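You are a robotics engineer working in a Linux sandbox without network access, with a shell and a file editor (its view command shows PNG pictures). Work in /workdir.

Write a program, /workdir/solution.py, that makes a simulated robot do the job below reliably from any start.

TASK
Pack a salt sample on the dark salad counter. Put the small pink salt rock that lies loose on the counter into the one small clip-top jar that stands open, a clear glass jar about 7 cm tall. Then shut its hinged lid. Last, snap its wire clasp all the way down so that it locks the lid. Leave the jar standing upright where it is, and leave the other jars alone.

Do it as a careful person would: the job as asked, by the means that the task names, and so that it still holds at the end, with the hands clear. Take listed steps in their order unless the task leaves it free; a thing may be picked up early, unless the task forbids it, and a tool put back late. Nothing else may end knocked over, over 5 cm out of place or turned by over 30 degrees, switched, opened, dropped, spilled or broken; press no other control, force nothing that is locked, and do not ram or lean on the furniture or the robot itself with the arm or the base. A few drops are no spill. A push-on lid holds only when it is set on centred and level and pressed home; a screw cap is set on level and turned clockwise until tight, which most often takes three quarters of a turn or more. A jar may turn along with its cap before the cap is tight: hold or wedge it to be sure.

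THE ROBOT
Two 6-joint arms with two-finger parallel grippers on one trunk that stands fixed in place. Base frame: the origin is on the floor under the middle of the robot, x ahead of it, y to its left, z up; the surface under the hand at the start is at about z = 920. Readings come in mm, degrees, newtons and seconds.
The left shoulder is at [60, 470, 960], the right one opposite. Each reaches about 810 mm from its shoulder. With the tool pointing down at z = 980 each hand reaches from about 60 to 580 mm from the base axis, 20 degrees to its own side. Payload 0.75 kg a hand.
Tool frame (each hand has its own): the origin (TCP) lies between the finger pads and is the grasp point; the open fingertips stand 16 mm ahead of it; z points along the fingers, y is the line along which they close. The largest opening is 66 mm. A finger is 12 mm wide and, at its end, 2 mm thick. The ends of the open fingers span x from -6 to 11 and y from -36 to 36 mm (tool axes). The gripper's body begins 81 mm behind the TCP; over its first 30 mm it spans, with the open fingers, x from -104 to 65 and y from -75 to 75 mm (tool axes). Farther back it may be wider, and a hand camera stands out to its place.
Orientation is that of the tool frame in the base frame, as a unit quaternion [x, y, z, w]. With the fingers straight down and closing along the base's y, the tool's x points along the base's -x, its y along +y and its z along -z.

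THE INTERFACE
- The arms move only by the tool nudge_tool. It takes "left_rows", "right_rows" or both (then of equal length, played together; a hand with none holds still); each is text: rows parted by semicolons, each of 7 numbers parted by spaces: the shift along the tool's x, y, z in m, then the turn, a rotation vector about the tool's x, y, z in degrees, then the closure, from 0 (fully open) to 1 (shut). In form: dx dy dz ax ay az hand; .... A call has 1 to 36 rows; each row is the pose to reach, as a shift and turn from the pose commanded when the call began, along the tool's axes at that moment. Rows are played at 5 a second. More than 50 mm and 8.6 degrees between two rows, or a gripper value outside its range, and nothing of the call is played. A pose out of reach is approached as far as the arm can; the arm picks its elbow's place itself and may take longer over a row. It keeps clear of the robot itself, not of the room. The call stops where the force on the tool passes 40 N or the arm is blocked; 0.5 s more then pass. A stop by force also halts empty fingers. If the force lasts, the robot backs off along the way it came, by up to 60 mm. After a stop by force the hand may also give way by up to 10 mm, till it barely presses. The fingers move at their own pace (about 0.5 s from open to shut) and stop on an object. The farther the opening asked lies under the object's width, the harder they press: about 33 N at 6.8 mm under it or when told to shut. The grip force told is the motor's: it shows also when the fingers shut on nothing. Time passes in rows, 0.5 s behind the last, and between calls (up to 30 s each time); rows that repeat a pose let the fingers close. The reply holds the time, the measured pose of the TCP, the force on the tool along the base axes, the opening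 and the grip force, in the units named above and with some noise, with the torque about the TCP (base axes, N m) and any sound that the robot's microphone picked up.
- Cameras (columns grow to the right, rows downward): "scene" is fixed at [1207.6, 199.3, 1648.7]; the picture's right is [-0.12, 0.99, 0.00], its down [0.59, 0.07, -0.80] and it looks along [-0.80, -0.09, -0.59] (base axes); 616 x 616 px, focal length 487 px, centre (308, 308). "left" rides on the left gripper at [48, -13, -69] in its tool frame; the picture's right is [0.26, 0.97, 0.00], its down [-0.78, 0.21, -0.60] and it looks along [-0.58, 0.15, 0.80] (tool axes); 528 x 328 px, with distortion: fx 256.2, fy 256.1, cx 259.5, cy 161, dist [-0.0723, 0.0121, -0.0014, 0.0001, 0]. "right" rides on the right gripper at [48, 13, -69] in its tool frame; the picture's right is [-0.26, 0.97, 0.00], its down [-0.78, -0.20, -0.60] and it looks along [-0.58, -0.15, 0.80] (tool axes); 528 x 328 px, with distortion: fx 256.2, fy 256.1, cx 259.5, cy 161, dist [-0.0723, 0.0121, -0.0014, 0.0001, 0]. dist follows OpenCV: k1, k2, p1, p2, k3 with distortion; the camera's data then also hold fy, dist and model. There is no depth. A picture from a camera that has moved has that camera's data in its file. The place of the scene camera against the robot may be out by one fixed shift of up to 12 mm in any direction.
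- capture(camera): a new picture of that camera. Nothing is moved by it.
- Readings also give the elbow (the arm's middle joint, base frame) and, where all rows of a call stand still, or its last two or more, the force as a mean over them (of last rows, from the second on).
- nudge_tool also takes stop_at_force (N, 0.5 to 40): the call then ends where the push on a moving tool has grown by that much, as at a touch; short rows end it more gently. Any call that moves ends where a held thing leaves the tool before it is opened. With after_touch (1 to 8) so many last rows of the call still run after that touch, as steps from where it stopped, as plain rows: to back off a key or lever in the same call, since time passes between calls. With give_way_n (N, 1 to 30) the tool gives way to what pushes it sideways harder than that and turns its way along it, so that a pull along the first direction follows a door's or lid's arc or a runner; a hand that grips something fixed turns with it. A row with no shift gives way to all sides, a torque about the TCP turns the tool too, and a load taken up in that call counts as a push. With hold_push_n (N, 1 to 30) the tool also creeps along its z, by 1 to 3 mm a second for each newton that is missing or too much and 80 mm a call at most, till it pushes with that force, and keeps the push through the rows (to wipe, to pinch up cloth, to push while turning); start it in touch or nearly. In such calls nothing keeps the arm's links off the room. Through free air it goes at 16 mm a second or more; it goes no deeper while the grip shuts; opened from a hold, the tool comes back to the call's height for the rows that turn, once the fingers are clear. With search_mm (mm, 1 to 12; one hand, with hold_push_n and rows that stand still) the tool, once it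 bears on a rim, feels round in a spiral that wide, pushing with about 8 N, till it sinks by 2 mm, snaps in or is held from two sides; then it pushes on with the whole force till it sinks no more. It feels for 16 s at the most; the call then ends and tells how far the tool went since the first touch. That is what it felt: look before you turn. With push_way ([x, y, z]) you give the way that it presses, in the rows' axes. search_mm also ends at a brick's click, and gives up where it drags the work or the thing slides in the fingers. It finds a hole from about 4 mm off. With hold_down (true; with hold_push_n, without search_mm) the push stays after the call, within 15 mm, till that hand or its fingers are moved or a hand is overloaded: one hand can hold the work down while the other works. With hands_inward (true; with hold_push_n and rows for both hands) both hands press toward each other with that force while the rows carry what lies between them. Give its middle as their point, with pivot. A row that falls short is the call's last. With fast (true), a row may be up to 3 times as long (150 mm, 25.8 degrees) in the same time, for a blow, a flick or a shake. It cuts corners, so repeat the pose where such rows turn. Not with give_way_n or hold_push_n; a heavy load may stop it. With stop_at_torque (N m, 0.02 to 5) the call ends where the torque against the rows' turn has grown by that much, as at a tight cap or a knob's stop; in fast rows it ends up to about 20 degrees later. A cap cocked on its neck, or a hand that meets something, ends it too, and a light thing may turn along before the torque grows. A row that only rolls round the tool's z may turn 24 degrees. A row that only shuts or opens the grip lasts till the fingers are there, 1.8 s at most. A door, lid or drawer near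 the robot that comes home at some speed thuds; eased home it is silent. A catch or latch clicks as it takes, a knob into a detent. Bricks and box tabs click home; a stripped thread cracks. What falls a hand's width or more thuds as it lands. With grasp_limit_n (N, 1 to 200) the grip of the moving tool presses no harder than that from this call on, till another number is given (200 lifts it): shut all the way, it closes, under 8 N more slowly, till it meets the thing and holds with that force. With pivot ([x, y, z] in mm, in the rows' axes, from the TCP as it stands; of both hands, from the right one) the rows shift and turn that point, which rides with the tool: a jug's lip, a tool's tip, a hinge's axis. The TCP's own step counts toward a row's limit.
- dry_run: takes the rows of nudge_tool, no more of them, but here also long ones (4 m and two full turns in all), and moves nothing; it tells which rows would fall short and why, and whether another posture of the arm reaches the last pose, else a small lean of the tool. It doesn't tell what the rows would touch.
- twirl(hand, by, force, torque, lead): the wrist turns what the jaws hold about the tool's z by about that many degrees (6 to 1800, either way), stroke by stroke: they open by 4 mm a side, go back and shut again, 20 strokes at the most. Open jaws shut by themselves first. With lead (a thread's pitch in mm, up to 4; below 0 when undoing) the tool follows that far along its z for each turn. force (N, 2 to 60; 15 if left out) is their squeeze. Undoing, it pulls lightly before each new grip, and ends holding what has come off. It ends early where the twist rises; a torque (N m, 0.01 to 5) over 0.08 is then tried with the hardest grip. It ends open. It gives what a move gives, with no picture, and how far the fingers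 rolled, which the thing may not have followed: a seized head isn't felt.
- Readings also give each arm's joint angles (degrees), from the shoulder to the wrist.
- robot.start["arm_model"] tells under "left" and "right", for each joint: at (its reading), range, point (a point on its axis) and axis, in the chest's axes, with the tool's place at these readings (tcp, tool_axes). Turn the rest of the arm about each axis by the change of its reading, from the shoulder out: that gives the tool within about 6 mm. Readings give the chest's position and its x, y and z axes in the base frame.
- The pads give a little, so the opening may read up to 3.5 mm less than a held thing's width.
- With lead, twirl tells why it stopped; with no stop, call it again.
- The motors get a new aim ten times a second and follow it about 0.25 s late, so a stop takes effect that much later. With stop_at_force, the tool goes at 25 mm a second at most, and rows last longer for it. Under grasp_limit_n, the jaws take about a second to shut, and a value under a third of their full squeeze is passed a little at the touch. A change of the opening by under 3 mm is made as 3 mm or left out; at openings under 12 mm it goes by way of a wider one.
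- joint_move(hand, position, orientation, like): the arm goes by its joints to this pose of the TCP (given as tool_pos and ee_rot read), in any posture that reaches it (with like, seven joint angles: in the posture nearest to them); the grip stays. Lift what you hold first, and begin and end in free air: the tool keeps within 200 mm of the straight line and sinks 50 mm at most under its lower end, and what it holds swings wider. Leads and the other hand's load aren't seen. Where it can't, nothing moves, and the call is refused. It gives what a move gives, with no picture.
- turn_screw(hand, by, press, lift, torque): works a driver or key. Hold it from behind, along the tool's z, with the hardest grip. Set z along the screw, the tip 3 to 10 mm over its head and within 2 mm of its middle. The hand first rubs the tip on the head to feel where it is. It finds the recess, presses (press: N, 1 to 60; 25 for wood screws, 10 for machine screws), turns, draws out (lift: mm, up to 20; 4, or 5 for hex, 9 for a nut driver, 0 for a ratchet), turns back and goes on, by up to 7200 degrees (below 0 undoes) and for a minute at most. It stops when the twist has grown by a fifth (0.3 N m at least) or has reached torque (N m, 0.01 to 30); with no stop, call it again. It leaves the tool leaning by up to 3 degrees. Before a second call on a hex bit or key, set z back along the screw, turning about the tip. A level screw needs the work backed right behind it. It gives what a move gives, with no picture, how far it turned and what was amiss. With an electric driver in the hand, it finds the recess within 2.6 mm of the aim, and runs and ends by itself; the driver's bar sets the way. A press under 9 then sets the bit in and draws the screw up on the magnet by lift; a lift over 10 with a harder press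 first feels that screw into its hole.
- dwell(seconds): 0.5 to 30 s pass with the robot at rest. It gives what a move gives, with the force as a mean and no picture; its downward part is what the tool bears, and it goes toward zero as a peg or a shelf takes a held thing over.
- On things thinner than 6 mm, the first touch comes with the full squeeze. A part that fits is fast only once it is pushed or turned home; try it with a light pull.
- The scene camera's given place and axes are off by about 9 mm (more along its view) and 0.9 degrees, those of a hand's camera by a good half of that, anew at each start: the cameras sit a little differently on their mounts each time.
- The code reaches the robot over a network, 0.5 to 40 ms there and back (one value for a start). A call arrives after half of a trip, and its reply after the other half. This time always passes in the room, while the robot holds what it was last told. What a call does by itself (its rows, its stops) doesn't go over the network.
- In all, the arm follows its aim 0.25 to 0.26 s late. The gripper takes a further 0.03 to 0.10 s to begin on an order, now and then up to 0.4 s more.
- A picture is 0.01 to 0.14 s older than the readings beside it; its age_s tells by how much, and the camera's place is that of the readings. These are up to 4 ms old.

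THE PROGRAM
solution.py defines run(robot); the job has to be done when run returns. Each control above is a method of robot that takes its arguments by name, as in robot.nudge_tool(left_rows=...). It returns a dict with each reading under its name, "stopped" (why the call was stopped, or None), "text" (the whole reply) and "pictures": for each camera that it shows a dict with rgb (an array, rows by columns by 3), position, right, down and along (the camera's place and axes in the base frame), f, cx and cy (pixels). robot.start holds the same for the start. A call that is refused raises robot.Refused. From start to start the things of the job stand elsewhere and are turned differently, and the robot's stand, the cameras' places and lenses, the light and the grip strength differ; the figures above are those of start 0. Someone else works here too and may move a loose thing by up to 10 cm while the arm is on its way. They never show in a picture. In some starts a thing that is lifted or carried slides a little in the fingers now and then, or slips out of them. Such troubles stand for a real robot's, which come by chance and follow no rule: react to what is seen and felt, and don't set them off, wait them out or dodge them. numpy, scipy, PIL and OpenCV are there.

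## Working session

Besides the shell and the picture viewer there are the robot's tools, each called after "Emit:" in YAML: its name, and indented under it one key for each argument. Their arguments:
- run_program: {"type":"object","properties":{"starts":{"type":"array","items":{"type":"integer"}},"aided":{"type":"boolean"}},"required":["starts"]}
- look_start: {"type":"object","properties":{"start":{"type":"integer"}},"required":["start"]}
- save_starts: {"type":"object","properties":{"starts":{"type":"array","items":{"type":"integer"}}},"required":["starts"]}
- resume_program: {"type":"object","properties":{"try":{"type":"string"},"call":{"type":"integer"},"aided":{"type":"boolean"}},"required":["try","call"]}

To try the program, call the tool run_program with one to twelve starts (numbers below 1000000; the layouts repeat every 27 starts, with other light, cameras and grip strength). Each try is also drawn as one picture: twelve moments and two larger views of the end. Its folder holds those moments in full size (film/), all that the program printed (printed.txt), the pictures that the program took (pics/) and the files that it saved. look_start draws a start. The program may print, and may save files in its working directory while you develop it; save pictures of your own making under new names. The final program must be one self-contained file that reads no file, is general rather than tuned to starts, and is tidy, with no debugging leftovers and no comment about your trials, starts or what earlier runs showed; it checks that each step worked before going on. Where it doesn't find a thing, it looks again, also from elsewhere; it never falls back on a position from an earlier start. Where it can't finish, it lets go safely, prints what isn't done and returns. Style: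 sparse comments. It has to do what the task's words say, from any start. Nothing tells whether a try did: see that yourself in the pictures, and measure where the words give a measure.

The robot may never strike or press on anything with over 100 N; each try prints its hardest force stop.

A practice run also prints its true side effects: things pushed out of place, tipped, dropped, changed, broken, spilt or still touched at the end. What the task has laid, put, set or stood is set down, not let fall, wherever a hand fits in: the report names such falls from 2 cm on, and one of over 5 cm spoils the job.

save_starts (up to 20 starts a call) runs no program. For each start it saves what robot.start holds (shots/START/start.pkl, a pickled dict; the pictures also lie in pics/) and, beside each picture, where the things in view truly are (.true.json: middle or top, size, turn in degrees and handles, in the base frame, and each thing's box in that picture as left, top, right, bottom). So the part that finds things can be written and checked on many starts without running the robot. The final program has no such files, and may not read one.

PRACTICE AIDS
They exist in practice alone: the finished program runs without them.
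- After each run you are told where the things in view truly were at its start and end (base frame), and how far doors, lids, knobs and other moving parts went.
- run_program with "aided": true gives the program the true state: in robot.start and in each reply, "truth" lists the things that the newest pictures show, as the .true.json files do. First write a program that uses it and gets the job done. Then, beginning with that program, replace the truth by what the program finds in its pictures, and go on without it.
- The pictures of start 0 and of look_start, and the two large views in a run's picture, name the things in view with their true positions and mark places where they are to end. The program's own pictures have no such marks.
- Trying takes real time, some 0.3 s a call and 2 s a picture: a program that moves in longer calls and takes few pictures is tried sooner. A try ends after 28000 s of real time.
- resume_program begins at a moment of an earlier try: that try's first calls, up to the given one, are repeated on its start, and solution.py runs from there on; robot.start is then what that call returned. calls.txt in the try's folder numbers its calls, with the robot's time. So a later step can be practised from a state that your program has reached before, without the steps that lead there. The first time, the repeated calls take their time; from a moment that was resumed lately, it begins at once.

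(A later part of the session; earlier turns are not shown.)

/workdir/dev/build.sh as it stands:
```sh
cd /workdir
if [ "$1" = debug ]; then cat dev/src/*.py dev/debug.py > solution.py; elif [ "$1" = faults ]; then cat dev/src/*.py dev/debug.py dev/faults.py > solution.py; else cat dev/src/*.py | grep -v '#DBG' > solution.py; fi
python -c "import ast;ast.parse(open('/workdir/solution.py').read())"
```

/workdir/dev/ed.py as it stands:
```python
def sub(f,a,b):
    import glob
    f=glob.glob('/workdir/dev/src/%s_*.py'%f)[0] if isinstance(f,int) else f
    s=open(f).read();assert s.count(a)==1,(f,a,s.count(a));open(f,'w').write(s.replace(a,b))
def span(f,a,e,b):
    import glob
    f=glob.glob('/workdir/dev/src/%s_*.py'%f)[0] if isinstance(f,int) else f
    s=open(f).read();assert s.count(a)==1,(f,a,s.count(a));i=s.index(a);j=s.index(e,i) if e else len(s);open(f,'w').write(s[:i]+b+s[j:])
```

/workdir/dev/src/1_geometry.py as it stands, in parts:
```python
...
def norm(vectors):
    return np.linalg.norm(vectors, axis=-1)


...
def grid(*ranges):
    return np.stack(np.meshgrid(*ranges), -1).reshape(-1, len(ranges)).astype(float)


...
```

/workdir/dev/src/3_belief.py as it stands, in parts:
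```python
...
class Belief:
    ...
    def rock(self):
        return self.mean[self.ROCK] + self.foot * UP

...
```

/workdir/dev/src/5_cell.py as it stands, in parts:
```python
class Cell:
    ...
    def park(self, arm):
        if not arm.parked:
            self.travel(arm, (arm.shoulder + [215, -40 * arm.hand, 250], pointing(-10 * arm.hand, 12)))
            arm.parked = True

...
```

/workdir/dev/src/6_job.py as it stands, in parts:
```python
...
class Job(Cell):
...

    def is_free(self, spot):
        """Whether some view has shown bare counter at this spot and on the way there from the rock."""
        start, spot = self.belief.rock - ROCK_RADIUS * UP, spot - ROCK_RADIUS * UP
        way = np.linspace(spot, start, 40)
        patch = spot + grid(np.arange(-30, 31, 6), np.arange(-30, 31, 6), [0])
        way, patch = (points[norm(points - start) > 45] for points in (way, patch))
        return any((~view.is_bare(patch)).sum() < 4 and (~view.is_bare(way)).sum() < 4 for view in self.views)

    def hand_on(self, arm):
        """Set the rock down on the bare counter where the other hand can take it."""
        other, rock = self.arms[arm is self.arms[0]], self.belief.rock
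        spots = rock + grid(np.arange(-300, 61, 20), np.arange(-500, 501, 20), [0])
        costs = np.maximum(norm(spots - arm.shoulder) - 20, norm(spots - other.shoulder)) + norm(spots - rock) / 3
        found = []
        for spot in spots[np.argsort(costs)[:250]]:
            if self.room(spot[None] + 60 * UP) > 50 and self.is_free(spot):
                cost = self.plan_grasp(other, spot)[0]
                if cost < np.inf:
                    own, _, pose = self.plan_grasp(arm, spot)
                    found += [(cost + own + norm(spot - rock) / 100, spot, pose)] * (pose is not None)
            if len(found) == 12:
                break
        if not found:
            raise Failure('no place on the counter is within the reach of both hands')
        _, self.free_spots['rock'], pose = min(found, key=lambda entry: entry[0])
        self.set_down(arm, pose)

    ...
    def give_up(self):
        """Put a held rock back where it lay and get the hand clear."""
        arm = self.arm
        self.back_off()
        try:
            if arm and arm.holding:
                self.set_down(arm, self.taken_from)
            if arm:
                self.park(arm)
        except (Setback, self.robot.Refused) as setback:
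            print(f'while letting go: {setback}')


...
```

Emit:
run_program:
  starts: [1,3,4,6,7,10,13,16]
  aided: true

```text
start 1: the program ran to its end; ended at 200 s after 104 calls; force stops 0; side effects: none; picture: runs/043_start1/film.png
truly, at the start (base frame, mm): small pink salt rock middle [392.0, 222.0, 935.0], turned 143.0 degrees; clip-top jar middle [469.0, -21.0, 956.0], turned 2.0 degrees; clip-top jar lid middle [467.0, 40.0, 1021.0], turned to 125.0 degrees (shut 0.0, open 125.0); clip-top jar clasp middle [471.0, -78.0, 958.0], turned to 100.0 degrees (shut 0.0, open 100.0); big cork lid middle [425.0, -433.0, 1129.0], turned 87.0 degrees; clump of cucumber slices middle [375.0, -425.0, 1021.0], turned -99.0 degrees; clump of cucumber slices middle [384.0, -404.0, 983.0], turned -126.0 degrees; clump of cucumber slices middle [456.0, -394.0, 1021.0], turned 141.0 degrees; clump of cucumber slices middle [402.0, -389.0, 945.0], turned -153.0 degrees; big pickle jar middle [425.0, -433.0, 1020.0], turned 87.0 degrees; clump of cucumber slices middle [375.0, -430.0, 945.0], turned -93.0 degrees; clump of cucumber slices middle [379.0, -453.0, 983.0], turned -66.0 degrees; clump of cucumber slices middle [393.0, -472.0, 1021.0], turned -39.0 degrees; clump of cucumber slices middle [474.0, -441.0, 1021.0], turned 81.0 degrees
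truly, at the end (base frame, mm): small pink salt rock middle [485.0, -14.0, 940.0], turned 109.0 degrees; clip-top jar middle [473.0, -17.0, 956.0], turned -2.0 degrees; clip-top jar lid middle [473.0, -17.0, 999.0], turned to -0.0 degrees (shut 0.0, open 125.0); clip-top jar clasp middle [471.0, -59.0, 987.0], turned to 0.0 degrees (shut 0.0, open 100.0); big cork lid middle [425.0, -433.0, 1129.0], turned 87.0 degrees; clump of cucumber slices middle [375.0, -425.0, 1021.0], turned -99.0 degrees; clump of cucumber slices middle [393.0, -472.0, 1021.0], turned -39.0 degrees; clump of cucumber slices middle [407.0, -386.0, 1021.0], turned -159.0 degrees; clump of cucumber slices middle [379.0, -453.0, 983.0], turned -66.0 degrees; clump of cucumber slices middle [384.0, -404.0, 983.0], turned -126.0 degrees; clump of cucumber slices middle [442.0, -480.0, 1021.0], turned 21.0 degrees; big pickle jar middle [425.0, -433.0, 1020.0], turned 87.0 degrees; clump of cucumber slices middle [456.0, -394.0, 1021.0], turned 141.0 degrees; clump of cucumber slices middle [419.0, -483.0, 983.0], turned -6.0 degrees; clump of cucumber slices middle [430.0, -383.0, 983.0], turned 174.0 degrees; clump of cucumber slices middle [375.0, -430.0, 945.0], turned -93.0 degrees
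truly, parts that move: clip-top jar lid turns from 0 (shut) to 125 (open) degrees: 125 at the start, -0 to 125 on the way, -0 at the end; clip-top jar clasp turns from 0 (shut) to 100 (open) degrees: 100 at the start, -0 to 100 on the way, 0 at the end
cwd /workdir/runs/043_start1 rock1
trying again: the rock is not under the hand
trying again: a pose is out of reach

start 3: the program ran to its end; ended at 185 s after 102 calls; force stops 0; side effects: none; picture: runs/043_start3/film.png
truly, at the start (base frame, mm): small pink salt rock middle [628.0, -366.0, 936.0], turned -108.0 degrees; clip-top jar middle [512.0, -418.0, 957.0], turned -131.0 degrees; clip-top jar lid middle [558.0, -458.0, 1022.0], turned to 125.0 degrees (shut 0.0, open 125.0); clip-top jar clasp middle [469.0, -380.0, 959.0], turned to 100.0 degrees (shut 0.0, open 100.0)
truly, at the end (base frame, mm): small pink salt rock middle [522.0, -415.0, 939.0], turned -92.0 degrees; clip-top jar middle [512.0, -414.0, 957.0], turned -130.0 degrees; clip-top jar lid middle [512.0, -414.0, 1000.0], turned to -0.0 degrees (shut 0.0, open 125.0); clip-top jar clasp middle [480.0, -387.0, 988.0], turned to 0.0 degrees (shut 0.0, open 100.0)
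truly, parts that move: clip-top jar lid turns from 0 (shut) to 125 (open) degrees: 125 at the start, -0 to 125 on the way, -0 at the end; clip-top jar clasp turns from 0 (shut) to 100 (open) degrees: 100 at the start, -0 to 100 on the way, 0 at the end
cwd /workdir/runs/043_start3 rock2
trying again: the fingers missed the rock

start 4: the program ran to its end; ended at 179 s after 92 calls; force stops 0; side effects: none; picture: runs/043_start4/film.png
truly, at the start (base frame, mm): small pink salt rock middle [438.0, 276.0, 936.0], turned 22.0 degrees; clip-top jar middle [455.0, -110.0, 958.0], turned -56.0 degrees; clip-top jar lid middle [506.0, -76.0, 1023.0], turned to 125.0 degrees (shut 0.0, open 125.0); clip-top jar clasp middle [407.0, -142.0, 960.0], turned to 100.0 degrees (shut 0.0, open 100.0); clump of cucumber slices middle [549.0, -386.0, 1023.0], turned -149.0 degrees; clump of cucumber slices middle [525.0, -430.0, 1023.0], turned -89.0 degrees; big cork lid middle [575.0, -429.0, 1131.0], turned 97.0 degrees; clump of cucumber slices middle [530.0, -407.0, 985.0], turned -116.0 degrees; clump of cucumber slices middle [571.0, -379.0, 985.0], turned -176.0 degrees; clump of cucumber slices middle [545.0, -389.0, 947.0], turned -143.0 degrees; clump of cucumber slices middle [599.0, -385.0, 1023.0], turned 151.0 degrees; clump of cucumber slices middle [525.0, -435.0, 947.0], turned -83.0 degrees; big pickle jar middle [575.0, -429.0, 1022.0], turned 97.0 degrees; clump of cucumber slices middle [594.0, -383.0, 947.0], turned 157.0 degrees; iced tea dispenser middle [661.0, 720.0, 1117.0], turned 97.0 degrees; clump of cucumber slices middle [625.0, -428.0, 1023.0], turned 91.0 degrees
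truly, at the end (base frame, mm): small pink salt rock middle [215.0, -31.0, 58.0], turned 154.0 degrees; clip-top jar middle [455.0, -110.0, 958.0], turned -56.0 degrees; clip-top jar lid middle [506.0, -76.0, 1023.0], turned to 125.0 degrees (shut 0.0, open 125.0); clip-top jar clasp middle [407.0, -142.0, 960.0], turned to 100.0 degrees (shut 0.0, open 100.0); big cork lid middle [575.0, -429.0, 1131.0], turned 97.0 degrees; clump of cucumber slices middle [525.0, -430.0, 1023.0], turned -89.0 degrees; clump of cucumber slices middle [549.0, -386.0, 1023.0], turned -149.0 degrees; clump of cucumber slices middle [550.0, -472.0, 1023.0], turned -29.0 degrees; clump of cucumber slices middle [530.0, -407.0, 985.0], turned -116.0 degrees; clump of cucumber slices middle [533.0, -457.0, 985.0], turned -56.0 degrees; clump of cucumber slices middle [525.0, -435.0, 947.0], turned -83.0 degrees; big pickle jar middle [575.0, -429.0, 1022.0], turned 97.0 degrees; clump of cucumber slices middle [571.0, -379.0, 985.0], turned -176.0 degrees; clump of cucumber slices middle [599.0, -385.0, 1023.0], turned 151.0 degrees; clump of cucumber slices middle [600.0, -472.0, 1023.0], turned 31.0 degrees; clump of cucumber slices middle [545.0, -389.0, 947.0], turned -143.0 degrees
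truly, parts that move: clip-top jar lid turns from 0 (shut) to 125 (open) degrees: 125 at the start, 125 to 125 on the way, 125 at the end; clip-top jar clasp turns from 0 (shut) to 100 (open) degrees: 100 at the start, 100 to 100 on the way, 100 at the end
cwd /workdir/runs/043_start4 drop
trying again: the rock slipped from the fingers
Not finished, the salt rock was not found: the salt rock is not in the jar, the lid is not shut, the clasp is not locked, the hands are not clear.

start 6: the program ran to its end; ended at 188 s after 106 calls; force stops 0; side effects: none; picture: runs/043_start6/film.png
truly, at the start (base frame, mm): small pink salt rock middle [545.0, -85.0, 930.0], turned 129.0 degrees; clip-top jar middle [398.0, -164.0, 951.0], turned -72.0 degrees; clip-top jar lid middle [456.0, -145.0, 1016.0], turned to 125.0 degrees (shut 0.0, open 125.0); clip-top jar clasp middle [343.0, -182.0, 953.0], turned to 100.0 degrees (shut 0.0, open 100.0); clump of cucumber slices middle [529.0, -605.0, 1016.0], turned -160.0 degrees; clump of cucumber slices middle [497.0, -644.0, 1016.0], turned -100.0 degrees; clump of cucumber slices middle [506.0, -622.0, 978.0], turned -127.0 degrees; big cork lid middle [547.0, -652.0, 1124.0], turned 86.0 degrees; clump of cucumber slices middle [552.0, -602.0, 978.0], turned 173.0 degrees; clump of cucumber slices middle [524.0, -607.0, 940.0], turned -154.0 degrees
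truly, at the end (base frame, mm): small pink salt rock middle [397.0, -161.0, 932.0], turned 79.0 degrees; clip-top jar middle [396.0, -162.0, 951.0], turned -72.0 degrees; clip-top jar lid middle [396.0, -162.0, 994.0], turned to -0.0 degrees (shut 0.0, open 125.0); clip-top jar clasp middle [356.0, -175.0, 982.0], turned to 0.0 degrees (shut 0.0, open 100.0); big cork lid middle [547.0, -652.0, 1124.0], turned 86.0 degrees; clump of cucumber slices middle [529.0, -605.0, 1016.0], turned -160.0 degrees; clump of cucumber slices middle [497.0, -644.0, 1016.0], turned -100.0 degrees; clump of cucumber slices middle [506.0, -622.0, 978.0], turned -127.0 degrees; clump of cucumber slices middle [552.0, -602.0, 978.0], turned 173.0 degrees; clump of cucumber slices middle [578.0, -614.0, 1016.0], turned 140.0 degrees; clump of cucumber slices middle [515.0, -691.0, 1016.0], turned -40.0 degrees; clump of cucumber slices middle [501.0, -672.0, 978.0], turned -67.0 degrees; clump of cucumber slices middle [524.0, -607.0, 940.0], turned -154.0 degrees; big pickle jar middle [547.0, -652.0, 1015.0], turned 86.0 degrees; clump of cucumber slices middle [497.0, -649.0, 940.0], turned -94.0 degrees; clump of cucumber slices middle [596.0, -660.0, 1016.0], turned 80.0 degrees
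truly, parts that move: clip-top jar lid turns from 0 (shut) to 125 (open) degrees: 125 at the start, -0 to 125 on the way, -0 at the end; clip-top jar clasp turns from 0 (shut) to 100 (open) degrees: 100 at the start, 0 to 100 on the way, 0 at the end
cwd /workdir/runs/043_start6 dropnear
trying again: the rock slipped from the fingers

start 7: the program ran to its end; ended at 267 s after 125 calls; force stops 0; side effects: none; picture: runs/043_start7/film.png
truly, at the start (base frame, mm): small pink salt rock middle [361.0, 252.0, 938.0], turned -161.0 degrees; clip-top jar middle [403.0, -12.0, 959.0], turned 153.0 degrees; clip-top jar lid middle [375.0, -67.0, 1024.0], turned to 125.0 degrees (shut 0.0, open 125.0); clip-top jar clasp middle [428.0, 39.0, 961.0], turned to 100.0 degrees (shut 0.0, open 100.0); clump of cucumber slices middle [474.0, -426.0, 1024.0], turned -98.0 degrees; clump of cucumber slices middle [483.0, -405.0, 986.0], turned -125.0 degrees; big cork lid middle [524.0, -433.0, 1132.0], turned 88.0 degrees
truly, at the end (base frame, mm): small pink salt rock middle [412.0, -28.0, 943.0], turned -8.0 degrees; clip-top jar middle [407.0, -13.0, 959.0], turned 159.0 degrees; clip-top jar lid middle [407.0, -13.0, 1002.0], turned to -0.0 degrees (shut 0.0, open 125.0); clip-top jar clasp middle [422.0, 26.0, 990.0], turned to 0.0 degrees (shut 0.0, open 100.0); big cork lid middle [524.0, -433.0, 1132.0], turned 88.0 degrees; clump of cucumber slices middle [474.0, -426.0, 1024.0], turned -98.0 degrees; clump of cucumber slices middle [493.0, -473.0, 1024.0], turned -38.0 degrees; clump of cucumber slices middle [505.0, -387.0, 1024.0], turned -158.0 degrees; clump of cucumber slices middle [478.0, -454.0, 986.0], turned -65.0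 degrees; clump of cucumber slices middle [483.0, -405.0, 986.0], turned -125.0 degrees; big pickle jar middle [524.0, -433.0, 1023.0], turned 88.0 degrees; clump of cucumber slices middle [474.0, -431.0, 948.0], turned -92.0 degrees; clump of cucumber slices middle [542.0, -480.0, 1024.0], turned 22.0 degrees; clump of cucumber slices middle [519.0, -483.0, 986.0], turned -5.0 degrees; clump of cucumber slices middle [555.0, -394.0, 1024.0], turned 142.0 degrees; clump of cucumber slices middle [528.0, -384.0, 986.0], turned 175.0 degrees
truly, parts that move: clip-top jar lid turns from 0 (shut) to 125 (open) degrees: 125 at the start, -0 to 125 on the way, -0 at the end; clip-top jar clasp turns from 0 (shut) to 100 (open) degrees: 100 at the start, -0 to 100 on the way, 0 at the end
cwd /workdir/runs/043_start7 jar1
trying again: the jar was not where it had stood

start 10: the program ran to its end; ended at 226 s after 111 calls; force stops 0; side effects: none; picture: runs/043_start10/film.png
truly, at the start (base frame, mm): small pink salt rock middle [486.0, 116.0, 936.0], turned 115.0 degrees; clip-top jar middle [427.0, -78.0, 958.0], turned 170.0 degrees; clip-top jar lid middle [417.0, -138.0, 1023.0], turned to 125.0 degrees (shut 0.0, open 125.0); clip-top jar clasp middle [437.0, -21.0, 960.0], turned to 100.0 degrees (shut 0.0, open 100.0)
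truly, at the end (base frame, mm): small pink salt rock middle [419.0, -87.0, 941.0], turned 138.0 degrees; clip-top jar middle [427.0, -79.0, 958.0], turned 171.0 degrees; clip-top jar lid middle [427.0, -79.0, 1001.0], turned to -0.0 degrees (shut 0.0, open 125.0); clip-top jar clasp middle [434.0, -37.0, 989.0], turned to 0.0 degrees (shut 0.0, open 100.0); big cork lid middle [546.0, -552.0, 1131.0], turned 86.0 degrees; clump of cucumber slices middle [497.0, -543.0, 1023.0], turned -100.0 degrees; clump of cucumber slices middle [530.0, -505.0, 1023.0], turned -160.0 degrees; clump of cucumber slices middle [507.0, -522.0, 985.0], turned -127.0 degrees; clump of cucumber slices middle [514.0, -590.0, 1023.0], turned -40.0 degrees; clump of cucumber slices middle [500.0, -572.0, 985.0], turned -67.0 degrees; big pickle jar middle [546.0, -552.0, 1022.0], turned 86.0 degrees; clump of cucumber slices middle [553.0, -503.0, 985.0], turned 173.0 degrees; clump of cucumber slices middle [497.0, -549.0, 947.0], turned -94.0 degrees; clump of cucumber slices middle [579.0, -514.0, 1023.0], turned 140.0 degrees; clump of cucumber slices middle [525.0, -507.0, 947.0], turned -154.0 degrees; clump of cucumber slices middle [563.0, -599.0, 1023.0], turned 20.0 degrees
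truly, parts that move: clip-top jar lid turns from 0 (shut) to 125 (open) degrees: 125 at the start, -0 to 125 on the way, -0 at the end; clip-top jar clasp turns from 0 (shut) to 100 (open) degrees: 100 at the start, -0 to 100 on the way, 0 at the end
cwd /workdir/runs/043_start10 jar2

start 13: the program ran to its end; ended at 253 s after 125 calls; force stops 0; side effects: none; picture: runs/043_start13/film.png
truly, at the start (base frame, mm): small pink salt rock middle [675.0, 295.0, 931.0], turned 179.0 degrees; clip-top jar middle [557.0, 70.0, 952.0], turned -133.0 degrees; clip-top jar lid middle [601.0, 28.0, 1017.0], turned to 125.0 degrees (shut 0.0, open 125.0); clip-top jar clasp middle [515.0, 109.0, 954.0], turned to 100.0 degrees (shut 0.0, open 100.0); clump of cucumber slices middle [558.0, -357.0, 1017.0], turned -43.0 degrees; clump of cucumber slices middle [544.0, -309.0, 1017.0], turned -103.0 degrees; clump of cucumber slices middle [545.0, -338.0, 979.0], turned -70.0 degrees; big cork lid middle [592.0, -320.0, 1125.0], turned 83.0 degrees; clump of cucumber slices middle [584.0, -370.0, 979.0], turned -10.0 degrees; clump of cucumber slices middle [607.0, -368.0, 1017.0], turned 17.0 degrees; clump of cucumber slices middle [562.0, -360.0, 941.0], turned -37.0 degrees; clump of cucumber slices middle [543.0, -314.0, 941.0], turned -97.0 degrees; clump of cucumber slices middle [554.0, -288.0, 979.0], turned -130.0 degrees; big pickle jar middle [592.0, -320.0, 1016.0], turned 83.0 degrees; clump of cucumber slices middle [578.0, -273.0, 1017.0], turned -163.0 degrees; clump of cucumber slices middle [612.0, -366.0, 941.0], turned 23.0 degrees
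truly, at the end (base frame, mm): small pink salt rock middle [569.0, 61.0, 936.0], turned 168.0 degrees; clip-top jar middle [563.0, 70.0, 952.0], turned -133.0 degrees; clip-top jar lid middle [563.0, 70.0, 995.0], turned to -0.0 degrees (shut 0.0, open 125.0); clip-top jar clasp middle [532.0, 99.0, 983.0], turned to 0.0 degrees (shut 0.0, open 100.0); big cork lid middle [592.0, -320.0, 1125.0], turned 83.0 degrees; clump of cucumber slices middle [558.0, -357.0, 1017.0], turned -43.0 degrees; clump of cucumber slices middle [544.0, -309.0, 1017.0], turned -103.0 degrees; clump of cucumber slices middle [545.0, -338.0, 979.0], turned -70.0 degrees; clump of cucumber slices middle [607.0, -368.0, 1017.0], turned 17.0 degrees; clump of cucumber slices middle [554.0, -288.0, 979.0], turned -130.0 degrees; clump of cucumber slices middle [584.0, -370.0, 979.0], turned -10.0 degrees; clump of cucumber slices middle [578.0, -273.0, 1017.0], turned -163.0 degrees; clump of cucumber slices middle [543.0, -314.0, 941.0], turned -97.0 degrees; big pickle jar middle [592.0, -320.0, 1016.0], turned 83.0 degrees; clump of cucumber slices middle [562.0, -360.0, 941.0], turned -37.0 degrees; clump of cucumber slices middle [641.0, -332.0, 1017.0], turned 77.0 degrees
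truly, parts that move: clip-top jar lid turns from 0 (shut) to 125 (open) degrees: 125 at the start, -0 to 125 on the way, -0 at the end; clip-top jar clasp turns from 0 (shut) to 100 (open) degrees: 100 at the start, -0 to 100 on the way, 0 at the end
cwd /workdir/runs/043_start13 jar3
trying again: the fingers missed the clasp

start 16: the program ran to its end; ended at 220 s after 123 calls; force stops 2, the hardest at 40 N; side effects: none; picture: runs/043_start16/film.png
truly, at the start (base frame, mm): small pink salt rock middle [383.0, 254.0, 940.0], turned 5.0 degrees; clip-top jar middle [408.0, 91.0, 962.0], turned -6.0 degrees; clip-top jar lid middle [413.0, 152.0, 1027.0], turned to 125.0 degrees (shut 0.0, open 125.0); clip-top jar clasp middle [402.0, 34.0, 964.0], turned to 100.0 degrees (shut 0.0, open 100.0); big cork lid middle [475.0, -308.0, 1135.0], turned 96.0 degrees; clump of cucumber slices middle [425.0, -308.0, 1027.0], turned -90.0 degrees; clump of cucumber slices middle [433.0, -335.0, 989.0], turned -57.0 degrees; clump of cucumber slices middle [455.0, -354.0, 951.0], turned -24.0 degrees; clump of cucumber slices middle [430.0, -285.0, 989.0], turned -117.0 degrees; big pickle jar middle [475.0, -308.0, 1026.0], turned 96.0 degrees; clump of cucumber slices middle [425.0, -313.0, 951.0], turned -84.0 degrees; clump of cucumber slices middle [450.0, -265.0, 1027.0], turned -150.0 degrees; clump of cucumber slices middle [500.0, -264.0, 1027.0], turned 150.0 degrees; clump of cucumber slices middle [472.0, -258.0, 989.0], turned -177.0 degrees; clump of cucumber slices middle [445.0, -267.0, 951.0], turned -144.0 degrees; clump of cucumber slices middle [495.0, -262.0, 951.0], turned 156.0 degrees
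truly, at the end (base frame, mm): small pink salt rock middle [414.0, 107.0, 945.0], turned -16.0 degrees; clip-top jar middle [405.0, 103.0, 962.0], turned -2.0 degrees; clip-top jar lid middle [405.0, 103.0, 1005.0], turned to -0.0 degrees (shut 0.0, open 125.0); clip-top jar clasp middle [404.0, 61.0, 993.0], turned to 0.0 degrees (shut 0.0, open 100.0); big cork lid middle [475.0, -308.0, 1135.0], turned 96.0 degrees; clump of cucumber slices middle [450.0, -351.0, 1027.0], turned -30.0 degrees; clump of cucumber slices middle [425.0, -308.0, 1027.0], turned -90.0 degrees; clump of cucumber slices middle [433.0, -335.0, 989.0], turned -57.0 degrees; clump of cucumber slices middle [500.0, -351.0, 1027.0], turned 30.0 degrees; clump of cucumber slices middle [450.0, -265.0, 1027.0], turned -150.0 degrees; clump of cucumber slices middle [430.0, -285.0, 989.0], turned -117.0 degrees; clump of cucumber slices middle [478.0, -358.0, 989.0], turned 3.0 degrees; big pickle jar middle [475.0, -308.0, 1026.0], turned 96.0 degrees; clump of cucumber slices middle [425.0, -313.0, 951.0], turned -84.0 degrees; clump of cucumber slices middle [455.0, -354.0, 951.0], turned -24.0 degrees; clump of cucumber slices middle [525.0, -308.0, 1027.0], turned 90.0 degrees
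truly, parts that move: clip-top jar lid turns from 0 (shut) to 125 (open) degrees: 125 at the start, -0 to 125 on the way, -0 at the end; clip-top jar clasp turns from 0 (shut) to 100 (open) degrees: 100 at the start, 0 to 100 on the way, 0 at the end
cwd /workdir/runs/043_start16 jar4
```

```bash
cd /workdir
grep -B3 -A8 "FAULT" runs/043_start4/trace.txt | sed -E 's/ err .* w / w /; s/\| jar.* rock/rock/' | cut -c1-150; echo; grep -B2 -A22 "FAULT" runs/043_start1/trace.txt | sed -E 's/ err .* tip/ /; s/ F \[.*\] w/ w/; s/\| jar.* rock/rock/' | cut -c1-150
```

```text
108.6 r tv/travel 7 w 25.1 g 31.3 rock 387 -12 1001 
109.7 r tv/grip 3 w 45.1 g 0.1 rock 197 -96 302 
111.0 r tv/grip 3 w 22.1 g 0.1 rock 215 -31 58 heard: thud 
111.0 FAULT drop
114.2 r tv/travel 13 w 22.1 g 0.0 rock 215 -31 58 
115.1 r still_holding/grip 2 w 0.0 g 24.7 rock 215 -31 58 
116.0 r still_holding/grip 2 w 0.0 g 24.9 rock 215 -31 58 
117.3 r back_off/grip 3 w 10.0 g 0.1 rock 215 -31 58 
118.9 r back_off/grip 3 w 65.9 g 0.1 rock 215 -31 58 
125.2 r tv/travel 25 w 65.9 g 0.0 rock 215 -31 58 
125.2 SEE jar True 0.62 [-0.  -0.1  0.4  0.5  0.1  0. ] 0.6 [ 448.8 -108.7  922.9] yaw -146.7 lid 125 cl 98.7 rock 215 -31 58
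131.1 r tv/travel 21 w 65.9 g 0.0 rock 215 -31 58 

 27.6 PLAN pg/plan_grasp 0.3 left 0.1s
 27.6 PLAN pg/plan_grasp 6.5 right 0.0s
 27.6 FAULT rock [-70, 60]
 27.6 PLAN pg/plan_grasp 0.3 left 0.1s
 32.1 l tv/travel 11  [-306. -132.   60.] lean 0 w 65.9 g 0.1 rock 392 222 935 
 32.1 SEE rock False [] [-33.9  -9.5] [320.9 282.  937. ] h 13.9 rock 392 222 935
 33.2 l back_off/grip 3  [-307. -131.   60.] lean 0 w 65.9 g 0.1 rock 392 222 935 
 34.3 l back_off/grip 3  [-307. -131.   60.] lean 0 w 65.9 g 0.1 rock 392 222 935 
 37.1 l tv/travel 7  [-323.  -43.   89.] lean 15 w 65.9 g 0.0 rock 392 222 935 
 37.1 SEE rock True ['1.40'] [-25.5 -13.6] [392.5 222.9 937.5] h 14.2 rock 392 222 935
 37.1 PLAN pg/plan_grasp 0.1 left 0.1s
 37.1 PLAN pg/plan_grasp 7.1 right 0.0s
 37.1 PLAN pg/plan_grasp 0.1 left 0.1s
 41.2 l tv/travel 9  [-245.  -63.   60.] lean 0 w 65.9 g 0.0 rock 392 222 935 
 41.2 SEE rock True ['1.17'] [2.2 0. ] [392.6 224.8 939. ] h 15.0 rock 392 222 935
 42.4 l pick/grip 1  [-245.  -62.   60.] lean 0 w 56.1 g 0.2 rock 392 222 935 
 44.0 l settle/glide 5  [-244.  -63.   37.] lean 1 w 56.1 g 0.0 rock 392 222 935 
 45.5 l settle/glide 5  [-245.  -62.   13.] lean 0 w 56.1 g 0.0 rock 392 222 935 
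 47.5 l pick/grip 6  [-245.  -62.   12.] lean 0 w 25.4 g 19.0 rock 392 222 935 
 48.4 l still_holding/grip 2  [-245.  -62.   12.] lean 0 w 25.2 g 32.5 rock 392 222 935 
 50.4 l pick/glide 7  [-246.  -63.   60.] lean 0 w 25.2 g 33.0 rock 391 223 982 
 50.4 PLAN put_in/plan_release 8.8 left 1.0s
 55.9 l tv/travel 19  [ -2. -18. 113.] lean 28 w 25.2 g 32.3 rock 446 -20 1033 
 56.8 l still_holding/grip 2  [ -3. -18. 116.] lean 28 w 25.2 g 32.6 rock 445 -19 1036 
 56.8 SEE confirm True 0.60 share 0.71 [ 0.9 -1.3  0.1  0.2 -0.3 -0.1] 0.9
```

```bash
cd /workdir && grep -E "set_down|pick/" runs/043_start4/trace.txt | sed -E 's/ err .* lean / l/; s/ F \[.*\] w/ w/; s/\| jar.* rock/rock/' | cut -c1-120; grep -A12 "SEE confirm" runs/043_start1/trace.txt | sed -E 's/ err .* tip/ /; s/ F \[.*\] w/ w/; s/\| jar.* rock/rock/' | cut -c1-150 | head -16
```

```text
 57.2 l pick/grip 1 l0 w 55.9 g 0.0 rock 438 276 936 
 62.2 l pick/grip 6 l0 w 25.9 g 19.6 rock 437 273 936 
 65.0 l pick/glide 7 l0 w 25.9 g 32.5 rock 438 272 986 
 75.0 l set_down/glide 10 l0 w 25.9 g 32.0 rock 360 50 937 
 76.7 l set_down/grip 6 l0 w 53.7 g 0.0 rock 360 50 936 
 78.6 l set_down/glide 7 l0 w 53.7 g 0.2 rock 360 50 936 
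 98.8 r pick/grip 1 l16 w 55.9 g 0.0 rock 360 50 936 
103.8 r pick/grip 6 l16 w 25.9 g 19.3 rock 360 51 937 
106.6 r pick/glide 7 l15 w 25.7 g 32.7 rock 351 39 984 
 56.8 SEE confirm True 0.60 share 0.71 [ 0.9 -1.3  0.1  0.2 -0.3 -0.1] 0.9
 58.5 l settle/glide 6  [ 2. -5. 83.] lean 28 w 25.2 g 32.4 rock 460 -24 1003 
 60.2 l settle/glide 6  [ 5.  7. 67.] lean 28 w 25.2 g 32.2 rock 472 -26 988 
 61.6 l release/grip 4  [ 6.  9. 63.] lean 28 w 31.3 g 0.1 rock 483 -16 940 
 63.1 l release/grip 4  [ 5.  8. 70.] lean 28 w 17.2 g 0.0 rock 483 -16 940 
 64.8 l back_off/grip 3  [ 5.  8. 73.] lean 28 w 27.3 g 0.0 rock 483 -16 940 
 66.3 l back_off 4  [ -2.   4. 131.] lean 32 w 27.3 g 0.1 rock 483 -16 940 
 67.4 l back_off/grip 3  [ -0.   5. 129.] lean 32 w 65.9 g 0.1 rock 483 -16 940 
 70.6 l tv/travel 9  [ -6. -40. 149.] lean 45 w 65.9 g 0.0 rock 483 -16 940 
 70.6 SEE jar True 0.63 [ 0.8 -1.2 -0.4 -0.  -0.3  0.1] 0.4 [467.7 -20.3 923.5] yaw -87.2 lid 125 cl 100.0 rock 483 -16 940
 70.6 PLAN pl/plan_lid 2.2 left 0.3s
 70.6 PLAN pl/plan_lid 2.2 left 0.2s
 74.5 l shut_lid/grip 1  [ -8. -40. 150.] lean 45 w 0.0 g 25.4 rock 483 -16 940 
```

View /workdir/shots/4/pics/000_scene.png

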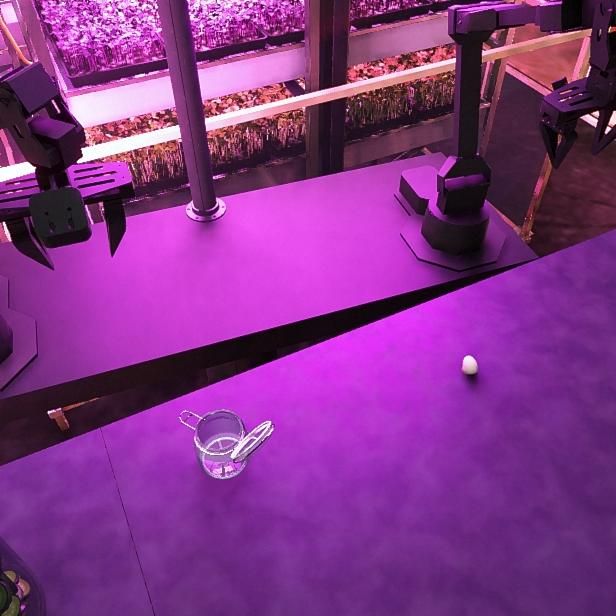

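```bash
cd /workdir && PYTHONPATH=dev python - <<'E'
from ed import *
sub(6,'''    def is_free(self, spot):
        """Whether some view has shown bare counter at this spot and on the way there from the rock."""''','''    def is_free(self, spot, reach):
        """Whether some view has shown bare counter around this spot and on the way there from the rock."""''')
sub(6,"patch = spot + grid(np.arange(-30, 31, 6), np.arange(-30, 31, 6), [0])","patch = spot + grid(*[np.linspace(-reach, reach, 11)] * 2, [0])")
sub(6,"self.is_free(spot):","self.is_free(spot, 30):")
sub(6,"""                    found += [(cost + own + norm(spot - rock) / 100, spot, pose)] * (pose is not None)
            if len(found) == 12:""","""                    cost += own + norm(spot - rock) / 100 + sum(not self.is_free(spot, reach) for reach in (55, 80))
                    found += [(cost, spot, pose)] * (pose is not None)
            if len(found) == 16:""")
sub(6,"np.arange(-300, 61, 20), np.arange(-500, 501, 20)","np.arange(-300, 61, 30), np.arange(-510, 511, 30)")
sub(6,"np.argsort(costs)[:250]","np.argsort(costs)[:150]")
sub(6,"""            if arm:
                self.park(arm)
""","""            if arm:
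                self.park(arm)
            self.to_do.pop()
""")
E
grep -n "def is_bare" -B1 -A14 dev/src/2_vision.py; sh dev/build.sh debug; python -c "
print([(s,s%27) for s in range(300000,300027)])" | cut -c1-100
```

```text
166-
167:    def is_bare(self, points):
168-        return self.bare[self.index(self.project(points))]
169-
170-    def halo(self, centre):
171-        """A unit circle that faces the camera from this point."""
172-        sight = (centre - self.place) / norm(centre - self.place)
173-        return ring(0, 1, 36)[:, 0] @ pointing(heading(sight), np.degrees(np.arccos(-sight[2]))).T
174-
175-    def bare_share(self, centre, radius):
176-        circle = centre + radius * self.halo(centre)
177-        return self.is_bare(circle).sum() / max(self.sees(circle).sum(), 24)
178-
179-
180-def finger_outline(opening):
181-    curve = np.vstack([line(a, b) for a, b in FINGER_EDGES + [0, (opening - WIDE) / 2, 0]])
[(300000, 3), (300001, 4), (300002, 5), (300003, 6), (300004, 7), (300005, 8), (300006, 9), (300007,
```

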